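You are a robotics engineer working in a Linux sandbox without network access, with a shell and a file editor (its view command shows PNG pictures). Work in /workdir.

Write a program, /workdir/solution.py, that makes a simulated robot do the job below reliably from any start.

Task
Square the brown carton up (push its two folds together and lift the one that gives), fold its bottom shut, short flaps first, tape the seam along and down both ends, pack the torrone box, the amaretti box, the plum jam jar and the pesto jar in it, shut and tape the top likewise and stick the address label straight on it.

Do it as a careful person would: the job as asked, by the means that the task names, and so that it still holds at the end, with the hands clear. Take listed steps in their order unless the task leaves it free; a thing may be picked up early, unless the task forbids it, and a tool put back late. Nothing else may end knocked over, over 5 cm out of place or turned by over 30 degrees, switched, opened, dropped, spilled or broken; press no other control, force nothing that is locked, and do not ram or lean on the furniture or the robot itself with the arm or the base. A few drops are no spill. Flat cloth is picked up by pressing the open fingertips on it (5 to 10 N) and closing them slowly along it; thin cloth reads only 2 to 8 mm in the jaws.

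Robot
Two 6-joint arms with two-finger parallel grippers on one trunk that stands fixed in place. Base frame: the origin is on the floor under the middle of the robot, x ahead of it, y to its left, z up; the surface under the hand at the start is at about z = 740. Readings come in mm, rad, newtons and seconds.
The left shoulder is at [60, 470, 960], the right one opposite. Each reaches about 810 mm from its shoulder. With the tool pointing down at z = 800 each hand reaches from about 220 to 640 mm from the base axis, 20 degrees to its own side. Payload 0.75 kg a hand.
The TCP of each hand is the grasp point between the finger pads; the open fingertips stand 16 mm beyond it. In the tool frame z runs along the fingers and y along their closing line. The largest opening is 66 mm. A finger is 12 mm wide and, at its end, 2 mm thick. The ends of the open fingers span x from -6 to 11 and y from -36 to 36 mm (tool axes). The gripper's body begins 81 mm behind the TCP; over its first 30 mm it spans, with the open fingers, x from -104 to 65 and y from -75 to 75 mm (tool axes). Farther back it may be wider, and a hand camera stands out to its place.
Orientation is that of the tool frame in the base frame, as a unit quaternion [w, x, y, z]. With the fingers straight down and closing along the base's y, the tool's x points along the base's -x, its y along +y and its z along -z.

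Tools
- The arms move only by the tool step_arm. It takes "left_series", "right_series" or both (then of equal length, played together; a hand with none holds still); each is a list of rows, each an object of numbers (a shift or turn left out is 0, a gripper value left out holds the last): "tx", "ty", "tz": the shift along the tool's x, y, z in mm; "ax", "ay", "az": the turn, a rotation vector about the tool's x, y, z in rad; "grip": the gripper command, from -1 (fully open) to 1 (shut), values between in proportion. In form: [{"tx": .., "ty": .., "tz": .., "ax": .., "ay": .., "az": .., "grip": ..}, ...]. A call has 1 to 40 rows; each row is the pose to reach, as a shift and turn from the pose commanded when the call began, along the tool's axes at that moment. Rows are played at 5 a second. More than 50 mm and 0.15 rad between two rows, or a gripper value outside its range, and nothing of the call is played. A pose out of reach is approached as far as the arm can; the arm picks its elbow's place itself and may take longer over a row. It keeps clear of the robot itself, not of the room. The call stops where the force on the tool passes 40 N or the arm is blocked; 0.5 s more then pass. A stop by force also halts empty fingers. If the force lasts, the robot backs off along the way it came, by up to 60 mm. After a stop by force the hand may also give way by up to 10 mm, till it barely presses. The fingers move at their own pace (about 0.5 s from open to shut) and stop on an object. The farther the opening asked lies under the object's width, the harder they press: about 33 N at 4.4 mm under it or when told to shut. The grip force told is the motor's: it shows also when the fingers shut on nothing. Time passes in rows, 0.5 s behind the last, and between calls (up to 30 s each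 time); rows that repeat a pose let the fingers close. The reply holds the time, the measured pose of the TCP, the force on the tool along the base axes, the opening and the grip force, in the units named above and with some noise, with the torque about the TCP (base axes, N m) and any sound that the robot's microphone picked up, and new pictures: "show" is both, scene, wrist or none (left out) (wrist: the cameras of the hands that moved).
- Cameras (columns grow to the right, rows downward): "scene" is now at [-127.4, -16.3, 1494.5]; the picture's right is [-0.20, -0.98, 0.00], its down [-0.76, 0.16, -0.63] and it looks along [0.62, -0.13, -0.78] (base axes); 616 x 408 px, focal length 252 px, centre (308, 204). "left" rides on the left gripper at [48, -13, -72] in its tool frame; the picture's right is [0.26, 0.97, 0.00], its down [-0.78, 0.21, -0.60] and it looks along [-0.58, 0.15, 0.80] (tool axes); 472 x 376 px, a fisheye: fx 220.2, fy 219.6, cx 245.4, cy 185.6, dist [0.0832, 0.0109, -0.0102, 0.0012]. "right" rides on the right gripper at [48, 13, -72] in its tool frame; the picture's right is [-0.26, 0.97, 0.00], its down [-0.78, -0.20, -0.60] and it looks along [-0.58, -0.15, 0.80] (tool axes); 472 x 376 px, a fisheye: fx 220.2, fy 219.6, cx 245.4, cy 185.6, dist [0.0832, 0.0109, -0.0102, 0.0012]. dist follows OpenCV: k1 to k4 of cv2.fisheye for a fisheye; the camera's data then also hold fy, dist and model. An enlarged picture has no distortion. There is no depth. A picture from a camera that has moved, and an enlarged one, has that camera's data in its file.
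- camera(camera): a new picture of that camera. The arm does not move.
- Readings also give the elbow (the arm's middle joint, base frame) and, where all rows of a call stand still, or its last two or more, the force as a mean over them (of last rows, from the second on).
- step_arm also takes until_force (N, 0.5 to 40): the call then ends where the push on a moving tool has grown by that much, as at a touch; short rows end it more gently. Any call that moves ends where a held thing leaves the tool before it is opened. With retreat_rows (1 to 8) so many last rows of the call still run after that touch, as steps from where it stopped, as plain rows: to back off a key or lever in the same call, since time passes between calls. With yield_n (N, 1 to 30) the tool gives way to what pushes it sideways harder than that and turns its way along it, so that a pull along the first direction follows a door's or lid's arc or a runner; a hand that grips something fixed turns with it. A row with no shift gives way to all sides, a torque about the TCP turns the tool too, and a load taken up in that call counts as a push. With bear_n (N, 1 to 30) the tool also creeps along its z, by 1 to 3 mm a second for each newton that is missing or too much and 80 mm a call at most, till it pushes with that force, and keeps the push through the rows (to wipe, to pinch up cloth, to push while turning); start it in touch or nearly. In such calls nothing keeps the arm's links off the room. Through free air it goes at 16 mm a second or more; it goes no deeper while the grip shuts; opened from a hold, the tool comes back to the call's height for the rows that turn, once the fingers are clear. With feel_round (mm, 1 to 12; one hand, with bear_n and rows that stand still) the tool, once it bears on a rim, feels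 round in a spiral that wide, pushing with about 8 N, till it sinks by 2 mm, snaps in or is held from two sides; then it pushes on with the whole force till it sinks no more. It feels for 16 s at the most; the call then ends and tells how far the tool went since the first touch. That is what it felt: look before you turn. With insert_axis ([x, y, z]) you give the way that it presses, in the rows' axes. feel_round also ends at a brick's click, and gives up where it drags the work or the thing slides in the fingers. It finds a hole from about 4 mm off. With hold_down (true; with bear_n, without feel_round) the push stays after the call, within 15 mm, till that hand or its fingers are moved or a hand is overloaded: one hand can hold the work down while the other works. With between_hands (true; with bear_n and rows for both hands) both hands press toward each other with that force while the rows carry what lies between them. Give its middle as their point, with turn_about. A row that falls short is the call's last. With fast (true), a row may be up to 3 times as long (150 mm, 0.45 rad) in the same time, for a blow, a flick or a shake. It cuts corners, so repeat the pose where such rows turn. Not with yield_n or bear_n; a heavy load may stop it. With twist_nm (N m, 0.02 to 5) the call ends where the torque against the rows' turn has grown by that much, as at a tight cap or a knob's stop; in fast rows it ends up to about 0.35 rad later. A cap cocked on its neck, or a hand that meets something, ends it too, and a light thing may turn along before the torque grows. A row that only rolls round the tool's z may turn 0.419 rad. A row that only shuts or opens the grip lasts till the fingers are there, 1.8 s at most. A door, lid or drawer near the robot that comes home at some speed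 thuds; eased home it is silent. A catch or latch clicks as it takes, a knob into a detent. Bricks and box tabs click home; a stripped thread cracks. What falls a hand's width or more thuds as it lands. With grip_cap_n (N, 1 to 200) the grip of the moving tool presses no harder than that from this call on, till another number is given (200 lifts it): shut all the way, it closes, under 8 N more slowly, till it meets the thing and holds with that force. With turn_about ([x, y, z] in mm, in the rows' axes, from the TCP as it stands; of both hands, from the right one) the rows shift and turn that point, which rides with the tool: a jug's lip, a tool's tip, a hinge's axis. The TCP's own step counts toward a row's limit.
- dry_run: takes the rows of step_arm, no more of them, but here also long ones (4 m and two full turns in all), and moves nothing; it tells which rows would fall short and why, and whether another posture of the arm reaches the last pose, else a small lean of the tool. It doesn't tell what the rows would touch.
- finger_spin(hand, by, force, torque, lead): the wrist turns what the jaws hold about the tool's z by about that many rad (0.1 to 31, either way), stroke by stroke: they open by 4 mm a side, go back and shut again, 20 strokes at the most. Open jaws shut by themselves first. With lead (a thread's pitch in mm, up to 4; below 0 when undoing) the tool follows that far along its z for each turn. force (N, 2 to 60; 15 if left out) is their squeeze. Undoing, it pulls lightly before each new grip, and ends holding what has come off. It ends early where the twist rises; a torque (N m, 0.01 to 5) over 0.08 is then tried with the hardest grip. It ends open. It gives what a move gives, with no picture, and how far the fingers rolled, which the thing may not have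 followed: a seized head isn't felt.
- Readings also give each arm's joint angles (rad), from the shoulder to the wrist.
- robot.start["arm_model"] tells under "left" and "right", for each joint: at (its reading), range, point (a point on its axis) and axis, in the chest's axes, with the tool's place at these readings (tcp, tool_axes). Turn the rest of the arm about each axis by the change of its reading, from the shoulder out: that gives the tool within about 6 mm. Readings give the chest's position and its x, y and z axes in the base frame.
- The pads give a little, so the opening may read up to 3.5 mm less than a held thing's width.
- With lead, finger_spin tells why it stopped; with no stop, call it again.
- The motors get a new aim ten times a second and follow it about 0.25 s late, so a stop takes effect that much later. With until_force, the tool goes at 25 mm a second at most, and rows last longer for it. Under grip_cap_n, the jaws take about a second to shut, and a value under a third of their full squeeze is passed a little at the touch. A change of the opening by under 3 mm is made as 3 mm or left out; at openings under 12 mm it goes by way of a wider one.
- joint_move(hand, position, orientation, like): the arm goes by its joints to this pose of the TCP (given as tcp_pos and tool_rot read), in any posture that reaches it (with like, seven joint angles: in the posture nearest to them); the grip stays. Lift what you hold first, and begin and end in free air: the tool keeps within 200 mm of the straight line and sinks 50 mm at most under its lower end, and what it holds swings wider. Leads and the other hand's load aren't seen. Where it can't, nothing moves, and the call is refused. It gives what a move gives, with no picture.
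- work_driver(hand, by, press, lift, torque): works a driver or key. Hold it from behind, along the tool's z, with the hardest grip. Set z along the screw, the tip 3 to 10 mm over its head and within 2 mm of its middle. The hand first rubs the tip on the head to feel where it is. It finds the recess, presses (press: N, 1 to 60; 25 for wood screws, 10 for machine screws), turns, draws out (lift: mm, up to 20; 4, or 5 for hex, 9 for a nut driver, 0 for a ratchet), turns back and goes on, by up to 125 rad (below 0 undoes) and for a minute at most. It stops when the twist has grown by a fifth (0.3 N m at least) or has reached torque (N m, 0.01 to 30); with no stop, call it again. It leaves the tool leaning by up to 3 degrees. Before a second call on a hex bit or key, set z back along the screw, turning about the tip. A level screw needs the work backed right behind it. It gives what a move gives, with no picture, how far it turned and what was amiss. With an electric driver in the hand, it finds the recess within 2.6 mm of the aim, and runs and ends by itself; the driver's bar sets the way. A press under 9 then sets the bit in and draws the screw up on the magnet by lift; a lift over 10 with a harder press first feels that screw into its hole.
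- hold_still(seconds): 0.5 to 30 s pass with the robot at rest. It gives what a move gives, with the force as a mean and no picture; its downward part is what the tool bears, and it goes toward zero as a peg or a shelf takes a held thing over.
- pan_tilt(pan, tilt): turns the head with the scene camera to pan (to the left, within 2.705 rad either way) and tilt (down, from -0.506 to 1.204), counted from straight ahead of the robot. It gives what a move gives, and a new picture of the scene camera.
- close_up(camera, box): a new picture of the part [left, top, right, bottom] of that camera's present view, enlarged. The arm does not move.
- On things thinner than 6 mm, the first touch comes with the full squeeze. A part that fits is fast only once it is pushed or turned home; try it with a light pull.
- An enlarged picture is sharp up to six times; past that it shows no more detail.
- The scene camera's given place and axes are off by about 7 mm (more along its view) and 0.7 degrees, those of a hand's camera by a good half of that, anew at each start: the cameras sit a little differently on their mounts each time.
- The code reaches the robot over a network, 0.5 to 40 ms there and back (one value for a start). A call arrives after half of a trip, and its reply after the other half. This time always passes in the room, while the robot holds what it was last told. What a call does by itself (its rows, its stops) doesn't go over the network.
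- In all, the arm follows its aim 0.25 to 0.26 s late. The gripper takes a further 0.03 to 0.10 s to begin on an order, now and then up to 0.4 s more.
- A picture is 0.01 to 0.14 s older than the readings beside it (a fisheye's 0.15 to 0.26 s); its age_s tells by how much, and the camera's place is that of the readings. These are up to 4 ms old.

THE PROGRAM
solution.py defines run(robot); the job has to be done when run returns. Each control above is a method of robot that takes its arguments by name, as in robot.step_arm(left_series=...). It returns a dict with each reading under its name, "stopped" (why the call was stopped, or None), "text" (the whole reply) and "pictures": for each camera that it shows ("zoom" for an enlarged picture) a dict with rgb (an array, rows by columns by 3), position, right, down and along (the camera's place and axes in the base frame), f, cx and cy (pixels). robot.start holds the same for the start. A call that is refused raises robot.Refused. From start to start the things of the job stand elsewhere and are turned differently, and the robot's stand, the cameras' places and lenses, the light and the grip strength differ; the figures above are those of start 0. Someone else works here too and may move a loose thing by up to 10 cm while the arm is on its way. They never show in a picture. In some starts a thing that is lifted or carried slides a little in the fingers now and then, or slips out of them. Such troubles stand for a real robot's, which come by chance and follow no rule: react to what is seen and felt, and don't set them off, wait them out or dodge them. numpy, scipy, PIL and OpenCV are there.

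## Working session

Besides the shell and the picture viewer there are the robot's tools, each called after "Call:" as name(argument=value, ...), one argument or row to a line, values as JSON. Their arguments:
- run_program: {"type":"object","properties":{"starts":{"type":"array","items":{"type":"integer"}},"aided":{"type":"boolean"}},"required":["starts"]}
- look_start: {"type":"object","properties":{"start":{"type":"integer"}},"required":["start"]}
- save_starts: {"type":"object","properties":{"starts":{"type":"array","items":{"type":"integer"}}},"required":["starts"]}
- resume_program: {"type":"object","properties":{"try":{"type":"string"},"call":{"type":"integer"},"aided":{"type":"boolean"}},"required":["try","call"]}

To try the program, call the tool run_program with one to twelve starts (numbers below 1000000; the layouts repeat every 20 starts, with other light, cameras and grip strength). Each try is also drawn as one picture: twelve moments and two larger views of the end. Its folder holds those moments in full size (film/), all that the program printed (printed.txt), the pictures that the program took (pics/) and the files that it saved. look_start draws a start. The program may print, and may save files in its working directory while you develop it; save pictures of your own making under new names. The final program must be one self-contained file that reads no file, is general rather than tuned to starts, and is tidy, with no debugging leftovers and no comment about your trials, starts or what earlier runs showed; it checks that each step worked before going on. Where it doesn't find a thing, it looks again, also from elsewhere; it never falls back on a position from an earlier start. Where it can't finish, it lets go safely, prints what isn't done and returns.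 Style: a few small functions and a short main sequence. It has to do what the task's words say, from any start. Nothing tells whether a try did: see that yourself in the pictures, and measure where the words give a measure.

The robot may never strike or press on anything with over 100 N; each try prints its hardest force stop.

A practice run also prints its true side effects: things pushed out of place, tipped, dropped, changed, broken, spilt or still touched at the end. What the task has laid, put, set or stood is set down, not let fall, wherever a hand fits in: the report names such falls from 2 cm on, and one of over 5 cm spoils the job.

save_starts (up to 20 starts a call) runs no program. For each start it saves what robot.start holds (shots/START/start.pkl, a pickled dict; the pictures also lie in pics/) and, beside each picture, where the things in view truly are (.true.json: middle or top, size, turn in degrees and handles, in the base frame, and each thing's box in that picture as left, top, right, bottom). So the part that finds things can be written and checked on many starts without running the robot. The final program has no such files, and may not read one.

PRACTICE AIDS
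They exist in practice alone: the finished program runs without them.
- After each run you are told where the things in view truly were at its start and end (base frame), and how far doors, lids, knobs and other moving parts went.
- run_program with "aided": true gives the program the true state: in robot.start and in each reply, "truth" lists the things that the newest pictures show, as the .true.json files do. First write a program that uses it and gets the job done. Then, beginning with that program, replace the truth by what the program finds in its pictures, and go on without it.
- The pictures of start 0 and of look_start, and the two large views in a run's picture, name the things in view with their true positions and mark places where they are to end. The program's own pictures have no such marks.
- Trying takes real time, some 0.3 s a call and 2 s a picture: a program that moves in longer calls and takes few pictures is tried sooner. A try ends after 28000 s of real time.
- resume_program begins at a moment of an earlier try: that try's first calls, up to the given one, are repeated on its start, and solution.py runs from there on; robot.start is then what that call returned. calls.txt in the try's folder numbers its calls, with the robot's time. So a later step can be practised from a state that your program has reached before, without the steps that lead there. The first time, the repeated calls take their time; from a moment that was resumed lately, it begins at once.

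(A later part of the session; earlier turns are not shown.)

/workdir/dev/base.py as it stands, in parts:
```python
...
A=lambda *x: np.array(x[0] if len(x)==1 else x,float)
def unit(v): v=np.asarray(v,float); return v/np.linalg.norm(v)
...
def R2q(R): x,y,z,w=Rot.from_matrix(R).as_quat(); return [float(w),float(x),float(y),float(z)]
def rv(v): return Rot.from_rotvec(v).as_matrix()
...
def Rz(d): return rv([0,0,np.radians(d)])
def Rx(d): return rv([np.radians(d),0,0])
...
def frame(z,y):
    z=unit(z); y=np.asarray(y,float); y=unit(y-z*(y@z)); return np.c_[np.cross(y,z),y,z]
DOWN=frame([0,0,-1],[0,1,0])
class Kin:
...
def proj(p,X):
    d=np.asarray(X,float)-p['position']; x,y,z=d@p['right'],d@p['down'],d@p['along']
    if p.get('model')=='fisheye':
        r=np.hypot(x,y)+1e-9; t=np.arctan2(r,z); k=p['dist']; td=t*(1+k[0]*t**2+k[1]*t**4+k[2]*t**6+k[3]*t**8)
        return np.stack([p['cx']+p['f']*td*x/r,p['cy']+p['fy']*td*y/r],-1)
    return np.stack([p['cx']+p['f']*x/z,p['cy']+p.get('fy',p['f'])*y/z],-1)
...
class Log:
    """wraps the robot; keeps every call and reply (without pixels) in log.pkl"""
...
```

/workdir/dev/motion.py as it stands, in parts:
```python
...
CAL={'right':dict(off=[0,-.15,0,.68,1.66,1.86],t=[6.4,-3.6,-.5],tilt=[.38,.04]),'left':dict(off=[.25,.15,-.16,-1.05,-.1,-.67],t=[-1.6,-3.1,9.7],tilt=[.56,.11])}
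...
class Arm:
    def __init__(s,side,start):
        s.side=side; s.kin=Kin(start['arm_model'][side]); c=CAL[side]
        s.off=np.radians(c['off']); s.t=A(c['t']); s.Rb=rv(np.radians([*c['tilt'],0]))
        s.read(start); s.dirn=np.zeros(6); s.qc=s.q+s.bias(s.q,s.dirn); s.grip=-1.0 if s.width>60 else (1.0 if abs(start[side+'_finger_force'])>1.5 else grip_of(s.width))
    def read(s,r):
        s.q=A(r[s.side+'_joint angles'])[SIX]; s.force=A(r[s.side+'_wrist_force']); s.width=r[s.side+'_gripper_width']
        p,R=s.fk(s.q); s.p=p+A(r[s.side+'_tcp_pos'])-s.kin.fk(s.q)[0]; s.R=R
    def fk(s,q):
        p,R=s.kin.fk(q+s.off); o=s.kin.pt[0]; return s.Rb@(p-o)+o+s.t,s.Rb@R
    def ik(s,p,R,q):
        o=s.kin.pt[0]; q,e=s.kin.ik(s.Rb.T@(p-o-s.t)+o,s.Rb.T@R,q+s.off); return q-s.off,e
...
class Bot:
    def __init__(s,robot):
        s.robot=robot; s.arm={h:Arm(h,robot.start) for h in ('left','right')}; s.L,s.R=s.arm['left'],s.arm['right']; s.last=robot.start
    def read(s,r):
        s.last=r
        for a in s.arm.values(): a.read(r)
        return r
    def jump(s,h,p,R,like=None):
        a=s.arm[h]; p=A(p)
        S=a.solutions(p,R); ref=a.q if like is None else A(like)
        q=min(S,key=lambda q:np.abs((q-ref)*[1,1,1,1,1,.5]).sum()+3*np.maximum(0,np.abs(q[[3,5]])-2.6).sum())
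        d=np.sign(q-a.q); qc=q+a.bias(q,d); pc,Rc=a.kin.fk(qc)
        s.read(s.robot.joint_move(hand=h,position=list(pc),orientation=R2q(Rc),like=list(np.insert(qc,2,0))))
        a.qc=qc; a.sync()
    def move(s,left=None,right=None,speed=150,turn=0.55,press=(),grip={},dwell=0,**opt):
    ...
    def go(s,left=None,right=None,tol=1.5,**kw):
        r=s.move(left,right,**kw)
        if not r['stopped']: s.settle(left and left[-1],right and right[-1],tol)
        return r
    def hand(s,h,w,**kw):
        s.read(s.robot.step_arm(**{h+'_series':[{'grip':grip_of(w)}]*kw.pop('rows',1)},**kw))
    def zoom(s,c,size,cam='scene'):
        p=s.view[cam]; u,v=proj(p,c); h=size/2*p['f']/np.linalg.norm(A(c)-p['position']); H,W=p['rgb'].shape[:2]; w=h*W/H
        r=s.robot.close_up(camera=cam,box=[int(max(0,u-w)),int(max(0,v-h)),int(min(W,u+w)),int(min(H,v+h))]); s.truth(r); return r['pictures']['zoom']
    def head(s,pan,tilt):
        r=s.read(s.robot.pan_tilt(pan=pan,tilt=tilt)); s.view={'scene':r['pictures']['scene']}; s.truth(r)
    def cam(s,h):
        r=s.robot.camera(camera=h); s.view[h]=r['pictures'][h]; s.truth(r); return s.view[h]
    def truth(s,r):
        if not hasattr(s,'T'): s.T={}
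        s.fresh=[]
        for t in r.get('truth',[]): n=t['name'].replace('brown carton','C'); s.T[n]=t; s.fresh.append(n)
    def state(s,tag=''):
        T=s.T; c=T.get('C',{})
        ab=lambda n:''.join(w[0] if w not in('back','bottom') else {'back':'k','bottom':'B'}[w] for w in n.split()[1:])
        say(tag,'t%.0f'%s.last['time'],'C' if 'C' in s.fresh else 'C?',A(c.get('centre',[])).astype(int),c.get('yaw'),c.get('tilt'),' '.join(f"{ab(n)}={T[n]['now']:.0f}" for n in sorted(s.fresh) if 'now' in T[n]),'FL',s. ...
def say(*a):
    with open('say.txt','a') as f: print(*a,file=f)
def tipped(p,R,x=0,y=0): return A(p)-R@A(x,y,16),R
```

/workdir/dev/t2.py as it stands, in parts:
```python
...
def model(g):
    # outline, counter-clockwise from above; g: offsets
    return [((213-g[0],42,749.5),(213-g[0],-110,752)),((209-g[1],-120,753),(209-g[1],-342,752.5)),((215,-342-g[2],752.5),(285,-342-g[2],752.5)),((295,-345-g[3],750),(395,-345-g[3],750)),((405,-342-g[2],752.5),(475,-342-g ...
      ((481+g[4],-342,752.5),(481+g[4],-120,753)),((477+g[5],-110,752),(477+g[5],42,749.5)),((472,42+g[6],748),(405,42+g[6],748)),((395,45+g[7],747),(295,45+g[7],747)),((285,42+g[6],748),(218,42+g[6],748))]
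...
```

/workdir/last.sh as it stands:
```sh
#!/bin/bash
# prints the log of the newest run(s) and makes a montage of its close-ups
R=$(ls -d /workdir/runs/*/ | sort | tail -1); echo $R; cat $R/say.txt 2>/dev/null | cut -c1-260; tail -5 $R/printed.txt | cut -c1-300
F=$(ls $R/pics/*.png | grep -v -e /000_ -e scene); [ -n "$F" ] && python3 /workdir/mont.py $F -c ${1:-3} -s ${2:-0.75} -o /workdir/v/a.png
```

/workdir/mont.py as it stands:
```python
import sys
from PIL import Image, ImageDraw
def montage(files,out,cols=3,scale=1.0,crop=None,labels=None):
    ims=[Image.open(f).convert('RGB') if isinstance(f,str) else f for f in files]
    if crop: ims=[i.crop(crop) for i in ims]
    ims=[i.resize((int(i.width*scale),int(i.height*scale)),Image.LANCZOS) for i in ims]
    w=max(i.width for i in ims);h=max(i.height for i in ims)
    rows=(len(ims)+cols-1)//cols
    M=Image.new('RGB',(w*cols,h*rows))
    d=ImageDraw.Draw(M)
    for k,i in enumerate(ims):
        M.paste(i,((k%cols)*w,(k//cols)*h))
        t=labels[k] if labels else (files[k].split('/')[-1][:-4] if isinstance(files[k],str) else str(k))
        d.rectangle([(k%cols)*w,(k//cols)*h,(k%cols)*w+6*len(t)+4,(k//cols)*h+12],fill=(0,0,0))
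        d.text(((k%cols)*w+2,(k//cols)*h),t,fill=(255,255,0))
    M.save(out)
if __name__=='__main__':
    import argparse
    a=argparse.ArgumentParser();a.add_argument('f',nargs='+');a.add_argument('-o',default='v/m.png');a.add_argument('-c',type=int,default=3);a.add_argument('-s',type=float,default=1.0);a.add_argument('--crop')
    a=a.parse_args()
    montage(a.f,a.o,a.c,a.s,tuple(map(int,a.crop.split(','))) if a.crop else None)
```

View /workdir/v/a.png

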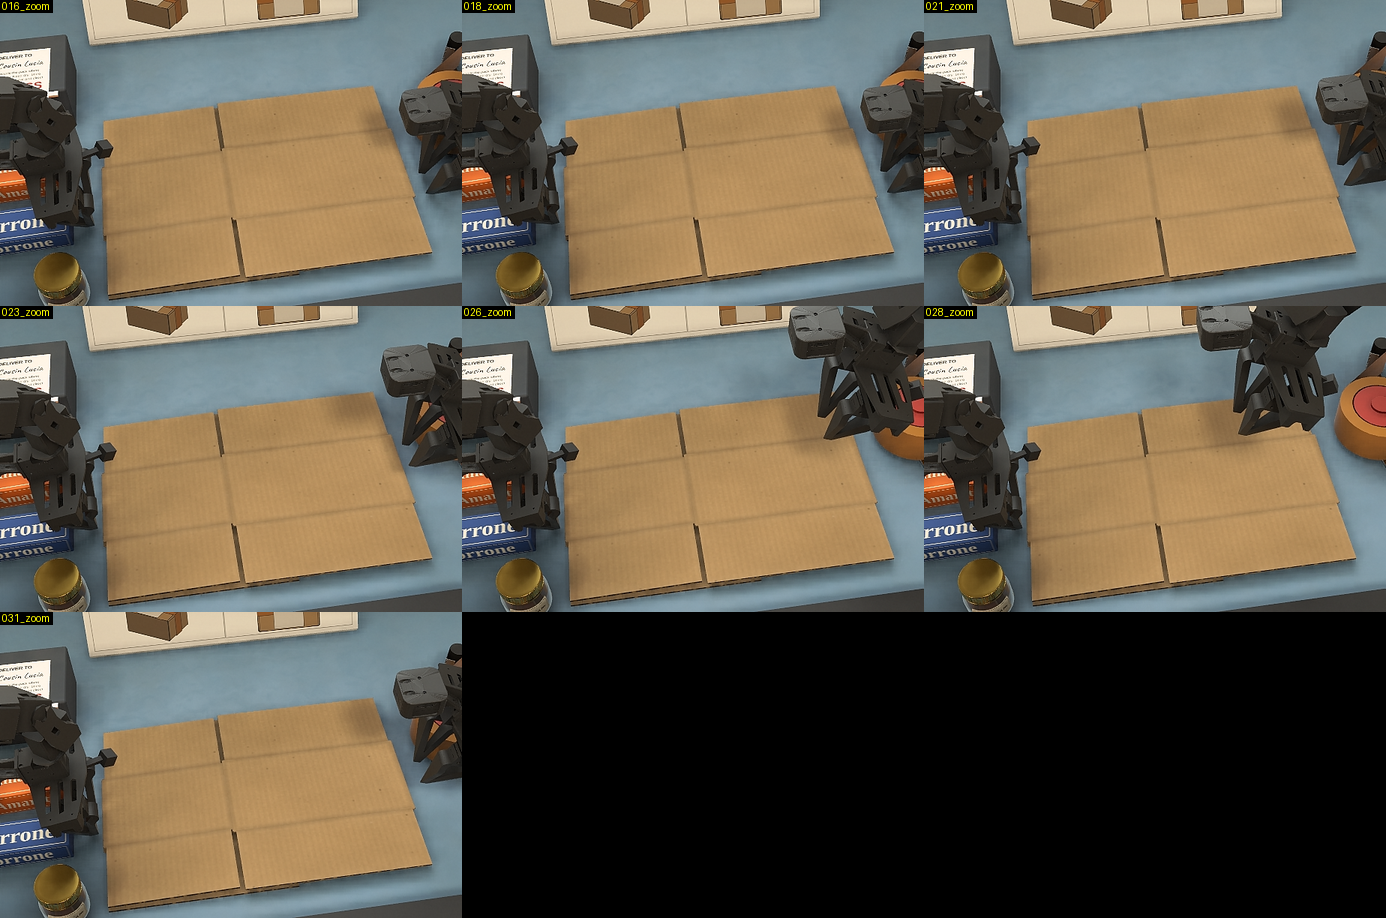

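```bash
cd /workdir; cat > dev/vision.py <<'E'
from base import *
from scipy.optimize import least_squares
from scipy.ndimage import map_coordinates
TABLE=740.0
LEN,WID,THICK,FLAP=230.0,160.0,3.5,81.5
HALF={'long':55.6,'short':52.0}
CUBE=np.array([[i,j,k] for i in(-1,1) for j in(-1,1) for k in(-1,1)],float)
def carton_boxes(R,t,theta=90,bottom=(0,0,0,0),top=(0,0,0,0)):
    """walls front,right,back,left, then per wall bottom and top flap. Frame: origin mid inner face of front wall; x right, y to top opening, z inward"""
    th=np.radians(theta); d=A(np.cos(th),0,np.sin(th))*WID; a,b=A(-LEN/2,0,0),A(LEN/2,0,0); v=A(0,1,0)
    ring=[a,b,b+d,a+d]; out=[]
    for i in range(4):
        p,q=ring[i],ring[(i+1)%4]; u=unit(q-p); n=np.cross(u,v); h=HALF['short' if i%2 else 'long']; w=np.linalg.norm(q-p)/2
        c=(p+q)/2-n*THICK/2; out.append((c,np.c_[u,v,n],A(w+1.5,h,THICK/2)))
        for s,ang in ((-1,bottom[i]),(1,top[i])):
            f=s*v*np.cos(np.radians(ang))+n*np.sin(np.radians(ang))
            out.append((c+s*h*v+f*FLAP/2,np.c_[u,f,np.cross(u,f)],A(w-1.5,FLAP/2,THICK/2)))
    C,M,H=map(np.array,zip(*out))
    return C@R.T+t,R@M,H
def hits(eye,X,boxes,grow=0.0):
    """fraction of the way from eye to each X at which the ray first meets a box (inf: none)"""
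    C,M,H=boxes; o=np.einsum('bi,bij->bj',eye-C,M); d=np.einsum('ni,bij->nbj',X-eye,M); d=np.where(np.abs(d)<1e-9,1e-9,d)
    t1,t2=(-H-grow-o)/d,(H+grow-o)/d; near,far=np.minimum(t1,t2).max(2),np.maximum(t1,t2).min(2)
    return np.where((near<far)&(far>0),near,np.inf).min(1)
def contour(eye,boxes,step=8.0,inner=False):
    """sample points of the outline seen from eye: box number, place in that box (-1..1), outward direction"""
    C,M,H=boxes; B=[];U=[];N=[]
    for b in range(len(C)):
        e=(eye-C[b])@M[b]
        for k in range(3):
            if H[b,k]<4: continue
            i,j=(k+1)%3,(k+2)%3; n=int(2*H[b,k]/step)+1
            for si in(-1,1):
                for sj in(-1,1):
                    if (si*e[i]>H[b,i])==(sj*e[j]>H[b,j]): continue
                    u=np.zeros((n,3)); u[:,i]=si; u[:,j]=sj; u[:,k]=(np.arange(n)+.5)/n*2-1
                    w=unit(np.cross(M[b][:,k],C[b]+M[b]@(u[0]*H[b])-eye)); w*=np.sign(w@(si*M[b][:,i]+sj*M[b][:,j]))
                    B.append(np.full(n,b));U.append(u);N.append(np.tile(w,(n,1)))
    B,U,N=map(np.concatenate,(B,U,N)); X=on_boxes(boxes,B,U)
    t=hits(eye,X+0.3*N,boxes); keep=(t>1) if inner else np.isinf(t)&np.isinf(hits(eye,X+6*N,boxes))
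    return B[keep],U[keep],N[keep]
def on_boxes(boxes,B,U):
    C,M,H=boxes; return C[B]+np.einsum('nij,nj->ni',M[B],U*H[B])
def soft(pic):
    if 'soft' not in pic: pic['soft']=cv2.GaussianBlur(pic['rgb'].astype(np.float32),(0,0),0.7)
    return pic['soft']
def warmth(c): return np.log((c[...,0]+8)/(c[...,2]+8))
def snap(pic,X,N,reach,inside,outside,gap=3):
    """for model points X with outward directions N: the strongest colour step across each within reach pixels"""
    u=proj(pic,X); n=proj(pic,X+N)-u
    t=proj(pic,X+np.cross(N,(X-pic['position'])/np.linalg.norm(X-pic['position'],axis=1)[:,None]))-u
    m=np.c_[t[:,1],-t[:,0]]; n=m*(np.sign(np.sum(m*n,1))/np.linalg.norm(m,axis=1))[:,None]
    s=np.arange(-reach-gap,reach+gap+.01,.25); P=(u[:,None]+s[None,:,None]*n[:,None]-.5).astype(np.float32)
    c=cv2.remap(soft(pic),P[...,0],P[...,1],cv2.INTER_LINEAR,borderValue=(np.nan,)*3); g=4*gap
    a,b=c[:,:-2*g],c[:,2*g:]; way=a-b; way/=np.linalg.norm(way,axis=2,keepdims=True)+1e-6
    step=np.sum((c[:,g-3:-g-3]-c[:,g+3:-g+3 or None])*way,2)
    ahead=((X-pic['position'])@pic['along']>20)[:,None]
    step=np.where(inside(a)&outside(b)&ahead&np.isfinite(step),step,0); k=step.argmax(1)
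    return u+s[g:-g][k][:,None]*n,n,step.max(1)>6
is_card=lambda c:(warmth(c)>0.25)&(c[...,0]<1.55*c[...,1])&(c[...,0]>30)
is_table=lambda c:warmth(c)<-0.18
def shifted(pic,R,t):
    q=dict(pic); q['position']=R@pic['position']+t
    for k in ('right','down','along'): q[k]=R@pic[k]
    return q
def boxsegs(boxes):
    S=[]
    for c,m,h in zip(*boxes):
        P=c+(CUBE*h)@m.T; S+=[(P[i],P[j]) for i in range(8) for j in range(i) if bin(i^j).count('1')==1]
    return S
E
cat > dev/calib.py <<'E'
from vision import *
SIX=[0,1,3,4,5,6]
# per arm: 6 joint offsets, 3 shift and 2 tilt of the mount, 6 of the hand camera
ARM_SD=A(.6,.6,.6,2,2,2,6,6,6,.5,.5,3,3,3,.4,.4,.4); HEAD_SD=A(5,5,8,.5,.5,.5)
def true_tool(kin,x,q):
    p,R=kin.fk(q+np.radians(x[:6])); Rb=rv(np.radians([x[9],x[10],0])); o=kin.pt[0]
    return Rb@(p-o)+o+x[6:9],Rb@R
def hand_fix(kin,x,q):
    p0,R0=kin.fk(q); p,R=true_tool(kin,x,q); c=A(48,0,-72); Q=rv(np.radians(x[14:17]))
    D=R@Q@R0.T; return D,p+R@(c+x[11:14]-Q@c)-D@p0
def head_fix(x,pic):
    M=np.c_[pic['right'],pic['down'],pic['along']]; D=rv(M@np.radians(x[3:])); c=pic['position']
    return D,c+M@x[:3]-D@c
def flat_boxes(c): return carton_boxes(Rz(c[2]),A(c[0],c[1],TABLE+THICK),2.0)
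def calibrate(kins,shots,flat,fixed=False,geo=None):
    """shots: (camera, q or full scene picture, picture)"""
    sl={'left':slice(3,20),'right':slice(20,37),'scene':slice(37,43)}
    sd=np.r_[[.01]*3 if fixed else [30,30,5],ARM_SD,ARM_SD,HEAD_SD]; x0=np.r_[flat,np.zeros(40)]; x=x0.copy()
    def seen(s,x):
        cam,q,pic=s; return shifted(pic,*(head_fix(x[sl[cam]],q) if cam=='scene' else hand_fix(kins[cam],x[sl[cam]],q)))
    for s in shots: soft(s[2])
    for reach in (5,3,1.5,.8,.5):
        boxes=flat_boxes(x); obs=[]
        for s in shots:
            p=seen(s,x); B,U,N=contour(p['position'],boxes,10); X=on_boxes(boxes,B,U)
            uv,n,ok=snap(p,X,N,max(2,round(np.radians(reach)*p['f'])),is_card,is_table); obs.append((B[ok],U[ok],uv[ok],n[ok]))
        def miss(k,x,boxes):
            B,U,uv,n=obs[k]; return np.sum((proj(seen(shots[k],x),on_boxes(boxes,B,U))-uv)*n,1)*min(1,450/shots[k][2]['f'])
        for it in range(3):
            Hs=np.diag(1/sd**2); g=(x-x0)/sd**2; res=[]; bx=[flat_boxes(x+0.01*np.eye(43)[i]) for i in range(3)]; boxes=flat_boxes(x)
            for k,s in enumerate(shots):
                r=miss(k,x,boxes); idx=np.r_[0:3,sl[s[0]]]; res.append(r)
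                J=np.array([(miss(k,x+0.01*np.eye(43)[i],bx[i] if i<3 else boxes)-r)/0.01 for i in idx]).T
                w=1/(1+(r/max(.5,reach*.7))**2); Hs[np.ix_(idx,idx)]+=J.T@(J*w[:,None]); g[idx]+=J.T@(w*r)
            x=x-np.linalg.solve(Hs,g)
    return x,res,np.sqrt(np.diag(np.linalg.inv(Hs))),[seen(s,x) for s in shots]
def look_poses(kin,side,centre,n,seed=0):
    rng=np.random.default_rng(seed); sg=1 if side=='left' else -1; out=[]
    for _ in range(6000):
        p=A(rng.uniform(270,500),centre[1]+sg*rng.uniform(-100,300),rng.uniform(900,1050))
        z=unit(A(0,-sg*.35,-1)+rng.normal(0,.5,3)*[1,1,0]); R=frame(z,Rz(rng.uniform(-180,180))@A(0,1,0))
        eye=p+R@A(48,-13*sg,-72)
        if unit(centre-eye)@(R@unit([-.31,.08*sg,1.01]))<0.94 or z[2]>-.45 or np.linalg.norm(centre-eye)>480 or p[2]+(R@A(-104,0,-95))[2]<900: continue
        w=p-200*z-kin.pt[1]; q,e=kin.ik(p,R,A(np.arctan2(w[1],w[0])*kin.ax[0][2],.3,1.5,0,1,0),25)
        if e<1 and np.all(q>kin.rng[:,0]+.3) and np.all(q<kin.rng[:,1]-.3) and q[4]>.3 and abs(q[3])<1.8: out.append(q)
        if len(out)>=4*n: break
    pick=[out.pop(0)]
    while len(pick)<n and out: pick.append(out.pop(int(np.argmax([min(np.linalg.norm((q-o)*[3,2,2,1.5,1.5,.7]) for o in pick) for q in out]))))
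    return sorted(pick,key=lambda q:q[5]*np.sign(pick[0][5]))
E
cat > solution.py <<'E'
import sys; sys.path.insert(0,'/workdir/dev')
from motion import *
from calib import *
def run(robot):
    b=Bot(Log(robot)); b.truth(robot.start); c=b.T['C']; flat=A(*c['centre'][:2],c['yaw']); mid=A(*flat[:2],745)+Rz(flat[2])@A(80,0,0); shots=[]
    b.jump('left',(280,480,1080),DOWN); b.jump('right',(280,-560,1080),DOWN)
    b.head(np.arctan2(mid[1],mid[0]+150),0.9); full=b.view['scene']
    for d in (-100,100): shots.append(('scene',full,b.zoom(mid+Rz(flat[2])@A(d,0,0),330)))
    for h,park in (('right',-560),('left',480)):
        a=b.arm[h]
        for q in look_poses(a.kin,h,mid,12):
            p,R=a.kin.fk(q)
            try: b.read(b.robot.joint_move(hand=h,position=list(p),orientation=R2q(R),like=list(np.insert(q,2,0))))
            except robot.Refused as e: say(e); continue
            b.read(b.robot.hold_still(seconds=0.5))
            shots.append((h,a.q.copy(),b.cam(h)))
        b.jump(h,(280,park,1080),DOWN,like=(0,0,1.7,0,1.5,0))
    pickle.dump((robot.start['arm_model'],shots,flat),open('shots.pkl','wb'))
E
```

```text
(no output)
```

Call:
run_program(
  starts=[14,11,0],
  aided=true,
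)

```text
start 14: the program ran to its end; ended at 84 s after 79 calls; force stops 0; side effects: none; picture: runs/007_start14/film.png
truly, at the start (base frame, mm): brown carton middle [395.0, -20.0, 742.0], turned -90.0 degrees; torrone box middle [360.0, 195.0, 755.0], turned -89.0 degrees; brown carton inside top [345.0, -20.0, 823.0], turned -90.0 degrees; amaretti box middle [443.0, 190.0, 758.0], turned -89.0 degrees; plum jam jar middle [271.0, 140.0, 770.0], turned -75.0 degrees; pesto jar middle [370.0, 320.0, 770.0], turned 120.0 degrees; address label middle [555.0, 190.0, 815.0], turned -90.0 degrees; brown carton left bottom flap middle [303.0, 15.0, 748.0], turned to 0.0 degrees (shut 90.0, open 0.0); brown carton front bottom flap middle [299.0, -20.0, 742.0], turned to 0.0 degrees (shut 90.0, open 0.0); brown carton back bottom flap middle [299.0, -180.0, 751.0], turned to 0.0 degrees (shut 90.0, open 0.0); brown carton left wall middle [395.0, 15.0, 748.0], turned to 2.0 degrees (shut 90.0, open 0.0); brown carton back wall middle [395.0, -180.0, 751.0], turned to 178.0 degrees (shut 90.0, open 0.0); brown carton left top flap middle [487.0, 15.0, 748.0], turned to 0.0 degrees (shut 90.0, open 0.0); brown carton front top flap middle [491.0, -20.0, 742.0], turned to 0.0 degrees (shut 90.0, open 0.0); label feeder middle [581.0, 190.0, 777.0], turned -90.0 degrees; brown carton back top flap middle [491.0, -180.0, 751.0], turned to 0.0 degrees (shut 90.0, open 0.0)
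truly, at the end (base frame, mm): brown carton middle [395.0, -20.0, 742.0], turned -90.0 degrees; torrone box middle [360.0, 195.0, 755.0], turned -89.0 degrees; brown carton inside top [345.0, -20.0, 823.0], turned -90.0 degrees; amaretti box middle [443.0, 190.0, 758.0], turned -89.0 degrees; plum jam jar middle [271.0, 140.0, 770.0], turned -75.0 degrees; pesto jar middle [370.0, 320.0, 770.0], turned 120.0 degrees; address label middle [555.0, 190.0, 815.0], turned -90.0 degrees; red tape gun middle [419.0, -396.0, 769.0], turned 10.0 degrees
truly, parts that move: brown carton left bottom flap turns from 90 (shut) to 0 (open) degrees: 0 at the start, 0 to 0 on the way, 0 at the end; brown carton front bottom flap turns from 90 (shut) to 0 (open) degrees: 0 at the start, 0 to 0 on the way, 0 at the end; brown carton back bottom flap turns from 90 (shut) to 0 (open) degrees: 0 at the start, 0 to 0 on the way, 0 at the end; brown carton left wall turns from 90 (shut) to 0 (open) degrees: 2 at the start, 2 to 2 on the way, 2 at the end; brown carton back wall turns from 90 (shut) to 0 (open) degrees: 178 at the start, 178 to 178 on the way, 178 at the end; brown carton left top flap turns from 90 (shut) to 0 (open) degrees: 0 at the start, 0 to 0 on the way, 0 at the end; brown carton front top flap turns from 90 (shut) to 0 (open) degrees: 0 at the start, 0 to 0 on the way, 0 at the end; brown carton back top flap turns from 90 (shut) to 0 (open) degrees: 0 at the start, 0 to 0 on the way, 0 at the end

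start 11: the program ran to its end; ended at 82 s after 79 calls; force stops 0; side effects: none; picture: runs/007_start11/film.png
truly, at the start (base frame, mm): brown carton middle [328.0, -267.0, 742.0], turned -74.0 degrees; torrone box middle [367.0, -11.0, 755.0], turned -99.0 degrees; brown carton inside top [280.0, -280.0, 823.0], turned -74.0 degrees; amaretti box middle [261.0, 157.0, 758.0], turned 171.0 degrees; plum jam jar middle [226.0, -59.0, 770.0], turned -86.0 degrees; pesto jar middle [222.0, 56.0, 770.0], turned -177.0 degrees; address label middle [500.0, 86.0, 815.0], turned -103.0 degrees; label feeder middle [526.0, 80.0, 777.0], turned -103.0 degrees; brown carton left top flap middle [407.0, -208.0, 748.0], turned to 0.0 degrees (shut 90.0, open 0.0); brown carton left wall middle [318.0, -233.0, 748.0], turned to 2.0 degrees (shut 90.0, open 0.0); brown carton left bottom flap middle [229.0, -258.0, 748.0], turned to 0.0 degrees (shut 90.0, open 0.0); brown carton front top flap middle [421.0, -240.0, 742.0], turned to 0.0 degrees (shut 90.0, open 0.0); brown carton front bottom flap middle [235.0, -293.0, 742.0], turned to 0.0 degrees (shut 90.0, open 0.0); brown carton back wall middle [372.0, -420.0, 751.0], turned to 178.0 degrees (shut 90.0, open 0.0); brown carton back top flap middle [464.0, -394.0, 751.0], turned to 0.0 degrees (shut 90.0, open 0.0); brown carton back bottom flap middle [279.0, -447.0, 751.0], turned to 0.0 degrees (shut 90.0, open 0.0)
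truly, at the end (base frame, mm): brown carton middle [328.0, -267.0, 742.0], turned -74.0 degrees; torrone box middle [367.0, -11.0, 755.0], turned -99.0 degrees; brown carton inside top [280.0, -280.0, 823.0], turned -74.0 degrees; amaretti box middle [261.0, 157.0, 758.0], turned 171.0 degrees; plum jam jar middle [226.0, -59.0, 770.0], turned -86.0 degrees; pesto jar middle [222.0, 56.0, 770.0], turned -177.0 degrees; address label middle [500.0, 86.0, 815.0], turned -103.0 degrees; brown carton back bottom flap middle [279.0, -447.0, 751.0], turned to 0.0 degrees (shut 90.0, open 0.0); red tape gun middle [406.0, -612.0, 769.0], turned 7.0 degrees; brown carton back wall middle [372.0, -420.0, 751.0], turned to 178.0 degrees (shut 90.0, open 0.0); brown carton back top flap middle [464.0, -394.0, 751.0], turned to 0.0 degrees (shut 90.0, open 0.0); brown carton front bottom flap middle [235.0, -293.0, 742.0], turned to 0.0 degrees (shut 90.0, open 0.0)
truly, parts that move: brown carton left top flap turns from 90 (shut) to 0 (open) degrees: 0 at the start, 0 to 0 on the way, 0 at the end; brown carton left wall turns from 90 (shut) to 0 (open) degrees: 2 at the start, 2 to 2 on the way, 2 at the end; brown carton left bottom flap turns from 90 (shut) to 0 (open) degrees: 0 at the start, 0 to 0 on the way, 0 at the end; brown carton front top flap turns from 90 (shut) to 0 (open) degrees: 0 at the start, 0 to 0 on the way, 0 at the end; brown carton front bottom flap turns from 90 (shut) to 0 (open) degrees: 0 at the start, 0 to 0 on the way, 0 at the end; brown carton back wall turns from 90 (shut) to 0 (open) degrees: 178 at the start, 178 to 178 on the way, 178 at the end; brown carton back top flap turns from 90 (shut) to 0 (open) degrees: 0 at the start, 0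 to 0 on the way, 0 at the end; brown carton back bottom flap turns from 90 (shut) to 0 (open) degrees: 0 at the start, 0 to 0 on the way, 0 at the end

start 0: the program ran to its end; ended at 86 s after 79 calls; force stops 0; side effects: none; picture: runs/007_start0/film.png
truly, at the start (base frame, mm): brown carton middle [357.0, -122.0, 742.0], turned -78.0 degrees; torrone box middle [370.0, 230.0, 755.0], turned 90.0 degrees; brown carton inside top [309.0, -133.0, 823.0], turned -78.0 degrees; amaretti box middle [451.0, 140.0, 758.0], turned 88.0 degrees; plum jam jar middle [285.0, 119.0, 770.0], turned -88.0 degrees; pesto jar middle [268.0, 240.0, 770.0], turned -101.0 degrees; address label middle [580.0, 196.0, 815.0], turned -70.0 degrees; brown carton left wall middle [350.0, -88.0, 748.0], turned to 2.0 degrees (shut 90.0, open 0.0); brown carton left bottom flap middle [260.0, -107.0, 748.0], turned to 0.0 degrees (shut 90.0, open 0.0); brown carton left top flap middle [440.0, -68.0, 748.0], turned to 0.0 degrees (shut 90.0, open 0.0); brown carton front bottom flap middle [263.0, -143.0, 742.0], turned to 0.0 degrees (shut 90.0, open 0.0); brown carton front top flap middle [451.0, -101.0, 742.0], turned to 0.0 degrees (shut 90.0, open 0.0); brown carton back wall middle [392.0, -278.0, 751.0], turned to 178.0 degrees (shut 90.0, open 0.0); brown carton back bottom flap middle [297.0, -299.0, 751.0], turned to 0.0 degrees (shut 90.0, open 0.0); brown carton back top flap middle [486.0, -258.0, 751.0], turned to 0.0 degrees (shut 90.0, open 0.0); label feeder middle [604.0, 205.0, 777.0], turned -70.0 degrees
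truly, at the end (base frame, mm): brown carton middle [357.0, -122.0, 742.0], turned -78.0 degrees; torrone box middle [370.0, 230.0, 755.0], turned 90.0 degrees; brown carton inside top [309.0, -133.0, 823.0], turned -78.0 degrees; amaretti box middle [451.0, 140.0, 758.0], turned 88.0 degrees; plum jam jar middle [285.0, 119.0, 770.0], turned -88.0 degrees; pesto jar middle [268.0, 240.0, 770.0], turned -101.0 degrees; address label middle [580.0, 196.0, 815.0], turned -70.0 degrees; brown carton right bottom flap middle [309.0, -332.0, 745.0], turned to -0.0 degrees (shut 90.0, open 0.0); red tape gun middle [505.0, -445.0, 769.0], turned 16.0 degrees; brown carton back bottom flap middle [297.0, -299.0, 751.0], turned to 0.0 degrees (shut 90.0, open 0.0)
truly, parts that move: brown carton left wall turns from 90 (shut) to 0 (open) degrees: 2 at the start, 2 to 2 on the way, 2 at the end; brown carton left bottom flap turns from 90 (shut) to 0 (open) degrees: 0 at the start, 0 to 0 on the way, 0 at the end; brown carton left top flap turns from 90 (shut) to 0 (open) degrees: 0 at the start, 0 to 0 on the way, 0 at the end; brown carton front bottom flap turns from 90 (shut) to 0 (open) degrees: 0 at the start, 0 to 0 on the way, 0 at the end; brown carton front top flap turns from 90 (shut) to 0 (open) degrees: 0 at the start, 0 to 0 on the way, 0 at the end; brown carton back wall turns from 90 (shut) to 0 (open) degrees: 178 at the start, 178 to 178 on the way, 178 at the end; brown carton back bottom flap turns from 90 (shut) to 0 (open) degrees: 0 at the start, 0 to 0 on the way, 0 at the end; brown carton back top flap turns from 90 (shut) to 0 (open) degrees: 0 at the start, 0 to 0 on the way, 0 at the end
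```

```bash
cd /workdir; cat > dev/t5.py <<'E'
import sys; sys.path[:0]=['/workdir/dev','/workdir']
from calib import *
np.set_printoptions(precision=2,suppress=True,linewidth=200)
for run in sys.argv[1:]:
    m,shots,flat=pickle.load(open(run+'/shots.pkl','rb')); kins={h:Kin(m[h]) for h in m}
    for fixed in (True,False):
        t=time.time(); x,res,sd,seen=calibrate(kins,shots,flat,fixed)
        print(run,len(shots),'%.1fs'%(time.time()-t),'med',np.median(np.abs(np.concatenate(res))).round(2),'flat',x[:3]-flat,'head',x[37:])
        if fixed: print(' L',x[3:20]); print(' R',x[20:37]); pickle.dump(x,open(run+'/x.pkl','wb'))
print(sd)
E
python3 dev/t5.py runs/007*
```

```text
runs/007_start0 26 2.5s med 0.25 flat [ 0. -0.  0.] head [ 0.82 -1.07 -7.85 -0.    0.31  0.79]
 L [ 0.87  0.13  0.18 -1.66 -0.45  0.61  2.69  2.77  0.94 -0.02 -0.2   0.16  2.36 -0.01  0.28  0.27 -0.06]
 R [ 1.54 -0.25  0.01 -5.77  0.54  1.08 -0.89  5.32  1.94 -0.44  0.35 -2.24  0.18  6.32  0.34  0.3   0.04]
runs/007_start0 26 2.4s med 0.24 flat [ 0.41 -1.78  0.16] head [ 2.31 -1.41 -6.92  0.03  0.3   0.66]
runs/007_start11 26 2.5s med 0.25 flat [-0. -0. -0.] head [ -4.77  -1.76 -22.65   0.79  -0.08   0.07]
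 L [-1.77 -0.16 -0.8   5.16  3.39 -0.55  6.72  8.41 -2.85 -0.63  0.51  3.54  0.65 -1.25  0.23  0.06  0.01]
 R [ 1.25  0.7  -0.01 -3.87 -0.42  0.06 -0.63  0.94  0.85 -0.04 -0.61 -0.62 -2.65 -7.4  -0.02 -0.45  0.04]
runs/007_start11 26 2.5s med 0.25 flat [-3.5  -8.77 -0.46] head [ -1.42  -2.32 -21.55   0.83   0.3    0.43]
runs/007_start14 26 2.5s med 0.24 flat [-0. -0.  0.] head [-1.1  -2.41  1.25  0.23 -0.49  0.01]
 L [  0.02  -0.3    0.3   -0.01   0.79   0.67   4.38   2.38   1.41  -0.09   0.29   0.24  -0.11 -10.82   0.07  -0.24  -0.02]
 R [-0.16  0.55  0.32  0.12 -2.14  1.16 -5.84 -0.15  1.6  -0.   -0.6  -4.38 -2.73  3.52 -0.28  0.11  0.09]
runs/007_start14 26 2.5s med 0.24 flat [-0.7  -0.45  0.14] head [-0.41 -2.11  1.06  0.22 -0.51 -0.11]
[3.5  3.95 0.28 0.28 0.15 0.07 0.03 0.04 0.4  4.19 3.61 1.01 0.08 0.14 0.33 0.52 0.56 0.05 0.04 0.39 0.28 0.12 0.07 0.02 0.04 0.4  4.16 3.6  0.75 0.07 0.1  0.32 0.46 0.38 0.05 0.05 0.39 3.9  3.31
 2.57 0.16 0.26 0.24]
```

```bash
cd /workdir; mkdir -p state; sed -i 's/^ARM_SD=.*/ARM_SD=A(1.2,.6,.6,4,2.5,1.5,5,5,4,.5,.5,3,3,6,.3,.3,.3); HEAD_SD=A(4,4,14,.5,.5,.5)/' dev/calib.py; python3 dev/t5.py runs/007* >/dev/null; for s in 0 11 14; do cp runs/007_start$s/x.pkl state/x$s.pkl; done
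python3 - <<'E'
s=open('dev/motion.py').read()
s=s.replace("from base import *","from calib import *\nimport os")
s=s[:s.index("CAL=")]+s[s.index("SAG="):]
s=s.replace("""def __init__(s,side,start):
        s.side=side; s.kin=Kin(start['arm_model'][side]); c=CAL[side]
        s.off=np.radians(c['off']); s.t=A(c['t']); s.Rb=rv(np.radians([*c['tilt'],0]))
""","""def __init__(s,side,start,model,x):
        s.side=side; s.kin=Kin(model[side]); s.x=x
        s.off=np.radians(x[:6]); s.t=x[6:9]; s.Rb=rv(np.radians([x[9],x[10],0]))
""")
s=s.replace("""        s.robot=robot; s.arm={h:Arm(h,robot.start) for h in ('left','right')};""","""        n=os.getcwd().split('start')[-1].split('_')[0]; f=f'/workdir/state/x{n}.pkl'; s.x=x=pickle.load(open(f,'rb')) if os.path.exists(f) else np.zeros(43)
        m=robot.start.get('arm_model')
        if m: pickle.dump(m,open(f'/workdir/state/m{n}.pkl','wb'))
        else: m=pickle.load(open(f'/workdir/state/m{n}.pkl','rb'))
        s.view={}; s.truth(robot.start); s.shots=[]
        s.robot=robot; s.arm={h:Arm(h,robot.start,m,x[k:k+17]) for h,k in (('left',3),('right',20))};""")
s=s.replace("s.truth(r); return r['pictures']['zoom']","s.truth(r); return s.keep(shifted(r['pictures']['zoom'],*s.fix[cam]))")
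s=s.replace("s.view={'scene':r['pictures']['scene']}; s.truth(r)","p=r['pictures']['scene']; s.fix['scene']=head_fix(s.x[37:],p); s.view['scene']=shifted(p,*s.fix['scene']); s.truth(r)")
s=s.replace("s.view[h]=r['pictures'][h]; s.truth(r); return s.view[h]","a=s.arm[h]; s.fix[h]=hand_fix(a.kin,a.x,a.q); s.view[h]=shifted(r['pictures'][h],*s.fix[h]); s.truth(r); return s.keep(s.view[h])\n    def keep(s,p):\n        p['hands']={h:(a.p,a.R,a.width) for h,a in s.arm.items()}; p['T']={n:s.T[n] for n in s.fresh}; s.shots.append(p); pickle.dump(p,open('p%03d.pkl'%len(s.shots),'wb')); return p")
s=s.replace("s.view={};","s.view={}; s.fix={};")
open('dev/motion.py','w').write(s)
E
cat > solution.py <<'E'
import sys; sys.path.insert(0,'/workdir/dev')
from motion import *
def run(robot):
    b=Bot(Log(robot)); b.jump('left',(280,480,1080),DOWN); b.head(0,0.8)
    c=A(330,0,1050); v=unit(c-b.view['scene']['position']); z=unit(np.cross([1,0,0],v))*-1
    z*=np.sign(z[1])
    for y in (v,np.cross(v,z)):
        R=frame(z,y); b.jump('right',c,R); b.go(right=[(c,R)]); b.zoom(c-z*45,130)
        if y is v: b.zoom(c-z*110,240)
    b.hand('right',20); b.zoom(c-z*45,130); b.hand('right',0); b.zoom(c-z*45,130); b.zoom(c-z*110,240)
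E
cat > dev/t6.py <<'E'
import sys; sys.path[:0]=['/workdir/dev','/workdir']
from calib import *
from mont import montage
from PIL import Image
ims=[]
for i,f in enumerate(sorted(glob.glob(sys.argv[1]+'/p0*.pkl'))):
    p=pickle.load(open(f,'rb')); c,R,w=p['hands']['right']; big=i in(1,5); k=0 if i<2 else 1
    zs=np.arange(-260,41,.5) if big else np.arange(-110,26,.225); xs=np.arange(-110,90,.5) if big else np.arange(-45,45,.225)
    Z,X=np.meshgrid(zs,xs); P=np.zeros(Z.shape+(3,)); P[...,2]=Z; P[...,k]=X
    if i==0: P[...,1]=-33
    uv=proj(p,P@R.T+c).astype(np.float32); im=cv2.remap(p['rgb'],uv[...,0]-.5,uv[...,1]-.5,cv2.INTER_LINEAR); im=(255*(im/255)**.6).astype(np.uint8)
    st=40 if big else 10
    for z in range(-280,41,st):
        u=int((z-zs[0])/(zs[1]-zs[0])); im[::4,u:u+1 if u>=0 else u]=(255,0,0); cv2.putText(im,str(z),(u,10),0,.35,(255,255,0))
    for x in range(-120,121,st):
        u=int((x-xs[0])/(xs[1]-xs[0])); im[u:u+1 if u>=0 else u,::4]=(255,0,0); cv2.putText(im,str(x),(0,u),0,.35,(255,255,0))
    ims.append(Image.fromarray(im))
montage(ims,'v/a.png',2,labels=['']*6)
E
```

```text
(no output)
```

Call:
run_program(
  starts=[14],
)

```text
start 14: the program ran to its end; ended at 11 s after 14 calls; force stops 0; side effects: none; picture: runs/008_start14/film.png
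truly, at the start (base frame, mm): brown carton middle [395.0, -20.0, 742.0], turned -90.0 degrees; torrone box middle [360.0, 195.0, 755.0], turned -89.0 degrees; brown carton inside top [345.0, -20.0, 823.0], turned -90.0 degrees; amaretti box middle [443.0, 190.0, 758.0], turned -89.0 degrees; plum jam jar middle [271.0, 140.0, 770.0], turned -75.0 degrees; pesto jar middle [370.0, 320.0, 770.0], turned 120.0 degrees; address label middle [555.0, 190.0, 815.0], turned -90.0 degrees; brown carton left bottom flap middle [303.0, 15.0, 748.0], turned to 0.0 degrees (shut 90.0, open 0.0); brown carton front bottom flap middle [299.0, -20.0, 742.0], turned to 0.0 degrees (shut 90.0, open 0.0); brown carton back bottom flap middle [299.0, -180.0, 751.0], turned to 0.0 degrees (shut 90.0, open 0.0); brown carton left wall middle [395.0, 15.0, 748.0], turned to 2.0 degrees (shut 90.0, open 0.0); brown carton back wall middle [395.0, -180.0, 751.0], turned to 178.0 degrees (shut 90.0, open 0.0); brown carton left top flap middle [487.0, 15.0, 748.0], turned to 0.0 degrees (shut 90.0, open 0.0); brown carton front top flap middle [491.0, -20.0, 742.0], turned to 0.0 degrees (shut 90.0, open 0.0); label feeder middle [581.0, 190.0, 777.0], turned -90.0 degrees; brown carton back top flap middle [491.0, -180.0, 751.0], turned to 0.0 degrees (shut 90.0, open 0.0)
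truly, at the end (base frame, mm): brown carton middle [395.0, -20.0, 742.0], turned -90.0 degrees; torrone box middle [360.0, 195.0, 755.0], turned -89.0 degrees; brown carton inside top [345.0, -20.0, 823.0], turned -90.0 degrees; amaretti box middle [443.0, 190.0, 758.0], turned -89.0 degrees; plum jam jar middle [271.0, 140.0, 770.0], turned -75.0 degrees; pesto jar middle [370.0, 320.0, 770.0], turned 120.0 degrees; address label middle [555.0, 190.0, 815.0], turned -90.0 degrees; brown carton left bottom flap middle [303.0, 15.0, 748.0], turned to 0.0 degrees (shut 90.0, open 0.0); brown carton left wall middle [395.0, 15.0, 748.0], turned to 2.0 degrees (shut 90.0, open 0.0); brown carton front bottom flap middle [299.0, -20.0, 742.0], turned to 0.0 degrees (shut 90.0, open 0.0); brown carton left top flap middle [487.0, 15.0, 748.0], turned to 0.0 degrees (shut 90.0, open 0.0); brown carton front top flap middle [491.0, -20.0, 742.0], turned to 0.0 degrees (shut 90.0, open 0.0); brown carton back bottom flap middle [299.0, -180.0, 751.0], turned to 0.0 degrees (shut 90.0, open 0.0); brown carton back wall middle [395.0, -180.0, 751.0], turned to 178.0 degrees (shut 90.0, open 0.0); brown carton back top flap middle [491.0, -180.0, 751.0], turned to 0.0 degrees (shut 90.0, open 0.0); label feeder middle [581.0, 190.0, 777.0], turned -90.0 degrees
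truly, parts that move: brown carton left bottom flap turns from 90 (shut) to 0 (open) degrees: 0 at the start, 0 to 0 on the way, 0 at the end; brown carton front bottom flap turns from 90 (shut) to 0 (open) degrees: 0 at the start, 0 to 0 on the way, 0 at the end; brown carton back bottom flap turns from 90 (shut) to 0 (open) degrees: 0 at the start, 0 to 0 on the way, 0 at the end; brown carton left wall turns from 90 (shut) to 0 (open) degrees: 2 at the start, 2 to 2 on the way, 2 at the end; brown carton back wall turns from 90 (shut) to 0 (open) degrees: 178 at the start, 178 to 178 on the way, 178 at the end; brown carton left top flap turns from 90 (shut) to 0 (open) degrees: 0 at the start, 0 to 0 on the way, 0 at the end; brown carton front top flap turns from 90 (shut) to 0 (open) degrees: 0 at the start, 0 to 0 on the way, 0 at the end; brown carton back top flap turns from 90 (shut) to 0 (open) degrees: 0 at the start, 0 to 0 on the way, 0 at the end
```

```bash
cd /workdir; python3 dev/t6.py $(ls -d runs/*|tail -1)
```

```text
(no output)
```

View /workdir/v/a.png

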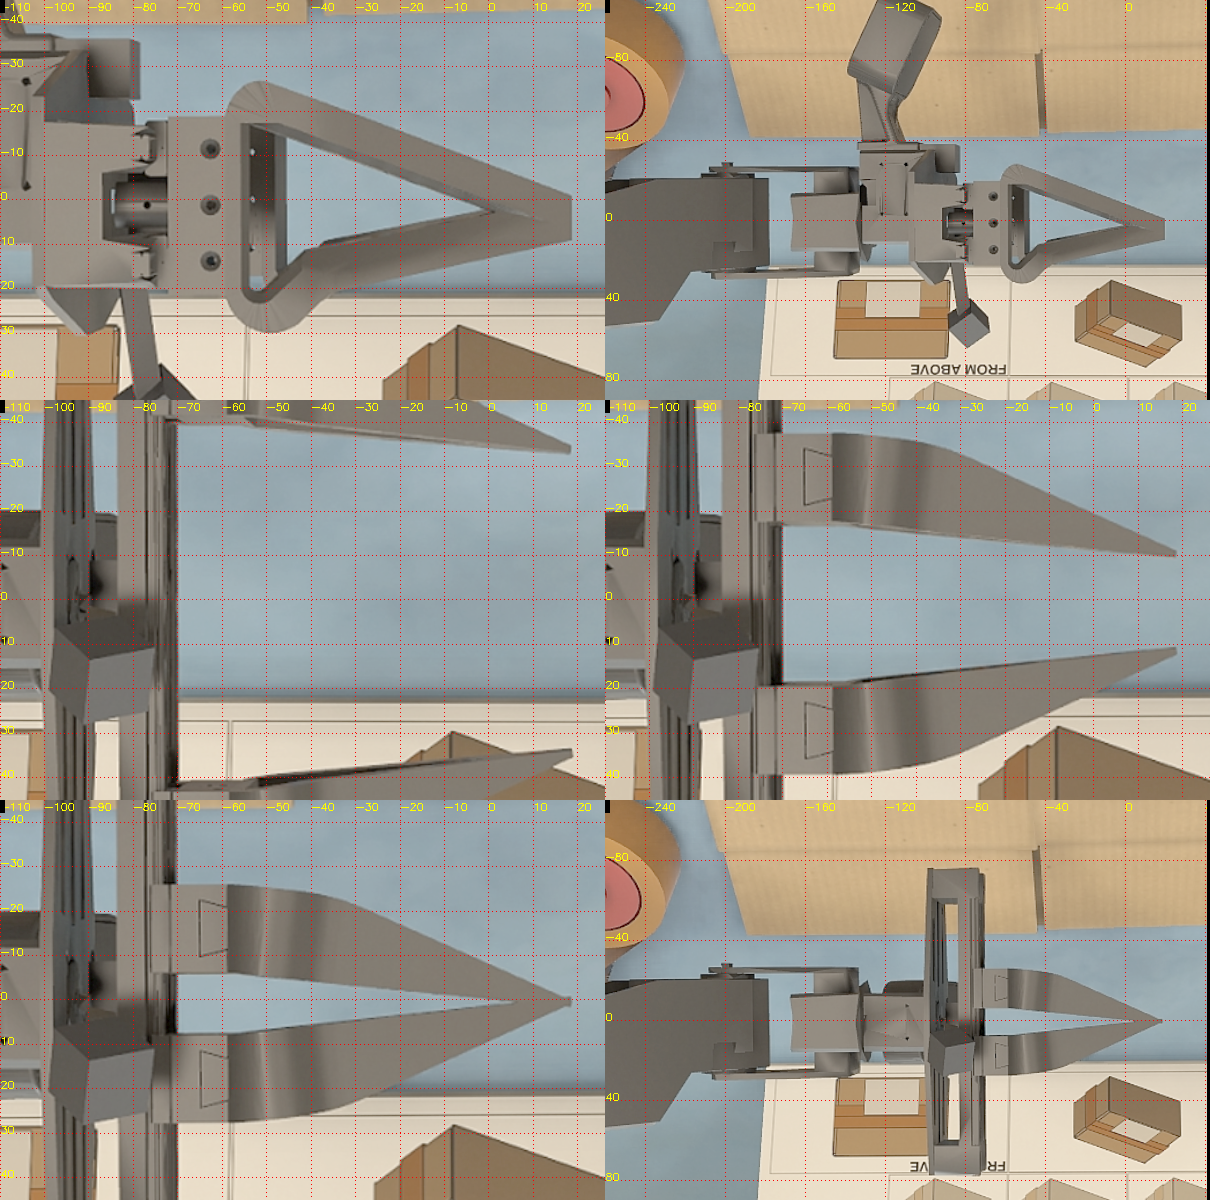

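```bash
cd /workdir
cat > solution.py <<'E'
import sys; sys.path.insert(0,'/workdir/dev')
from motion import *
def run(robot):
    b=Bot(Log(robot)); b.head(-0.15,0.9)
    look=lambda t:(b.zoom((395,-80,800),380),b.state(t))
    RL=frame([0,0,-1],[-1,0,0])
    RR=Rx(25)@frame([0,0,-1],[-1,0,0])
    b.jump('left',(380,110,880),RL); b.jump('right',(365,-320,880),RR)
    b.hand('left',36); b.hand('right',30)
    b.go([tipped((380,100,790),RL,8)],[tipped((365,-303,790),RR,-2)])
    b.go([tipped((380,100,742),RL,8)],[tipped((365,-303,747),RR,-2)],speed=40)
    look('down')
    b.move([tipped((380,97,742),RL,8)],[tipped((365,-292,747),RR,-2)],speed=20,press=('left','right'))
    look('touch')
    def arc(t,r=156): t=np.radians(t); return tipped((365,-135-r*np.cos(t),743.5+r*np.sin(t)-2),RR,-2)
    for T in ([3,6,10],[15,20,30],[40,50,60],[70,80]):
        b.move(right=[arc(t) for t in T],speed=40,press=('right',)); look(T[-1]); say(b.R.p-arc(T[-1])[0])
    b.move(right=[arc(t,180) for t in (60,40,20)],speed=60); look('back')
E
```

```text
(no output)
```

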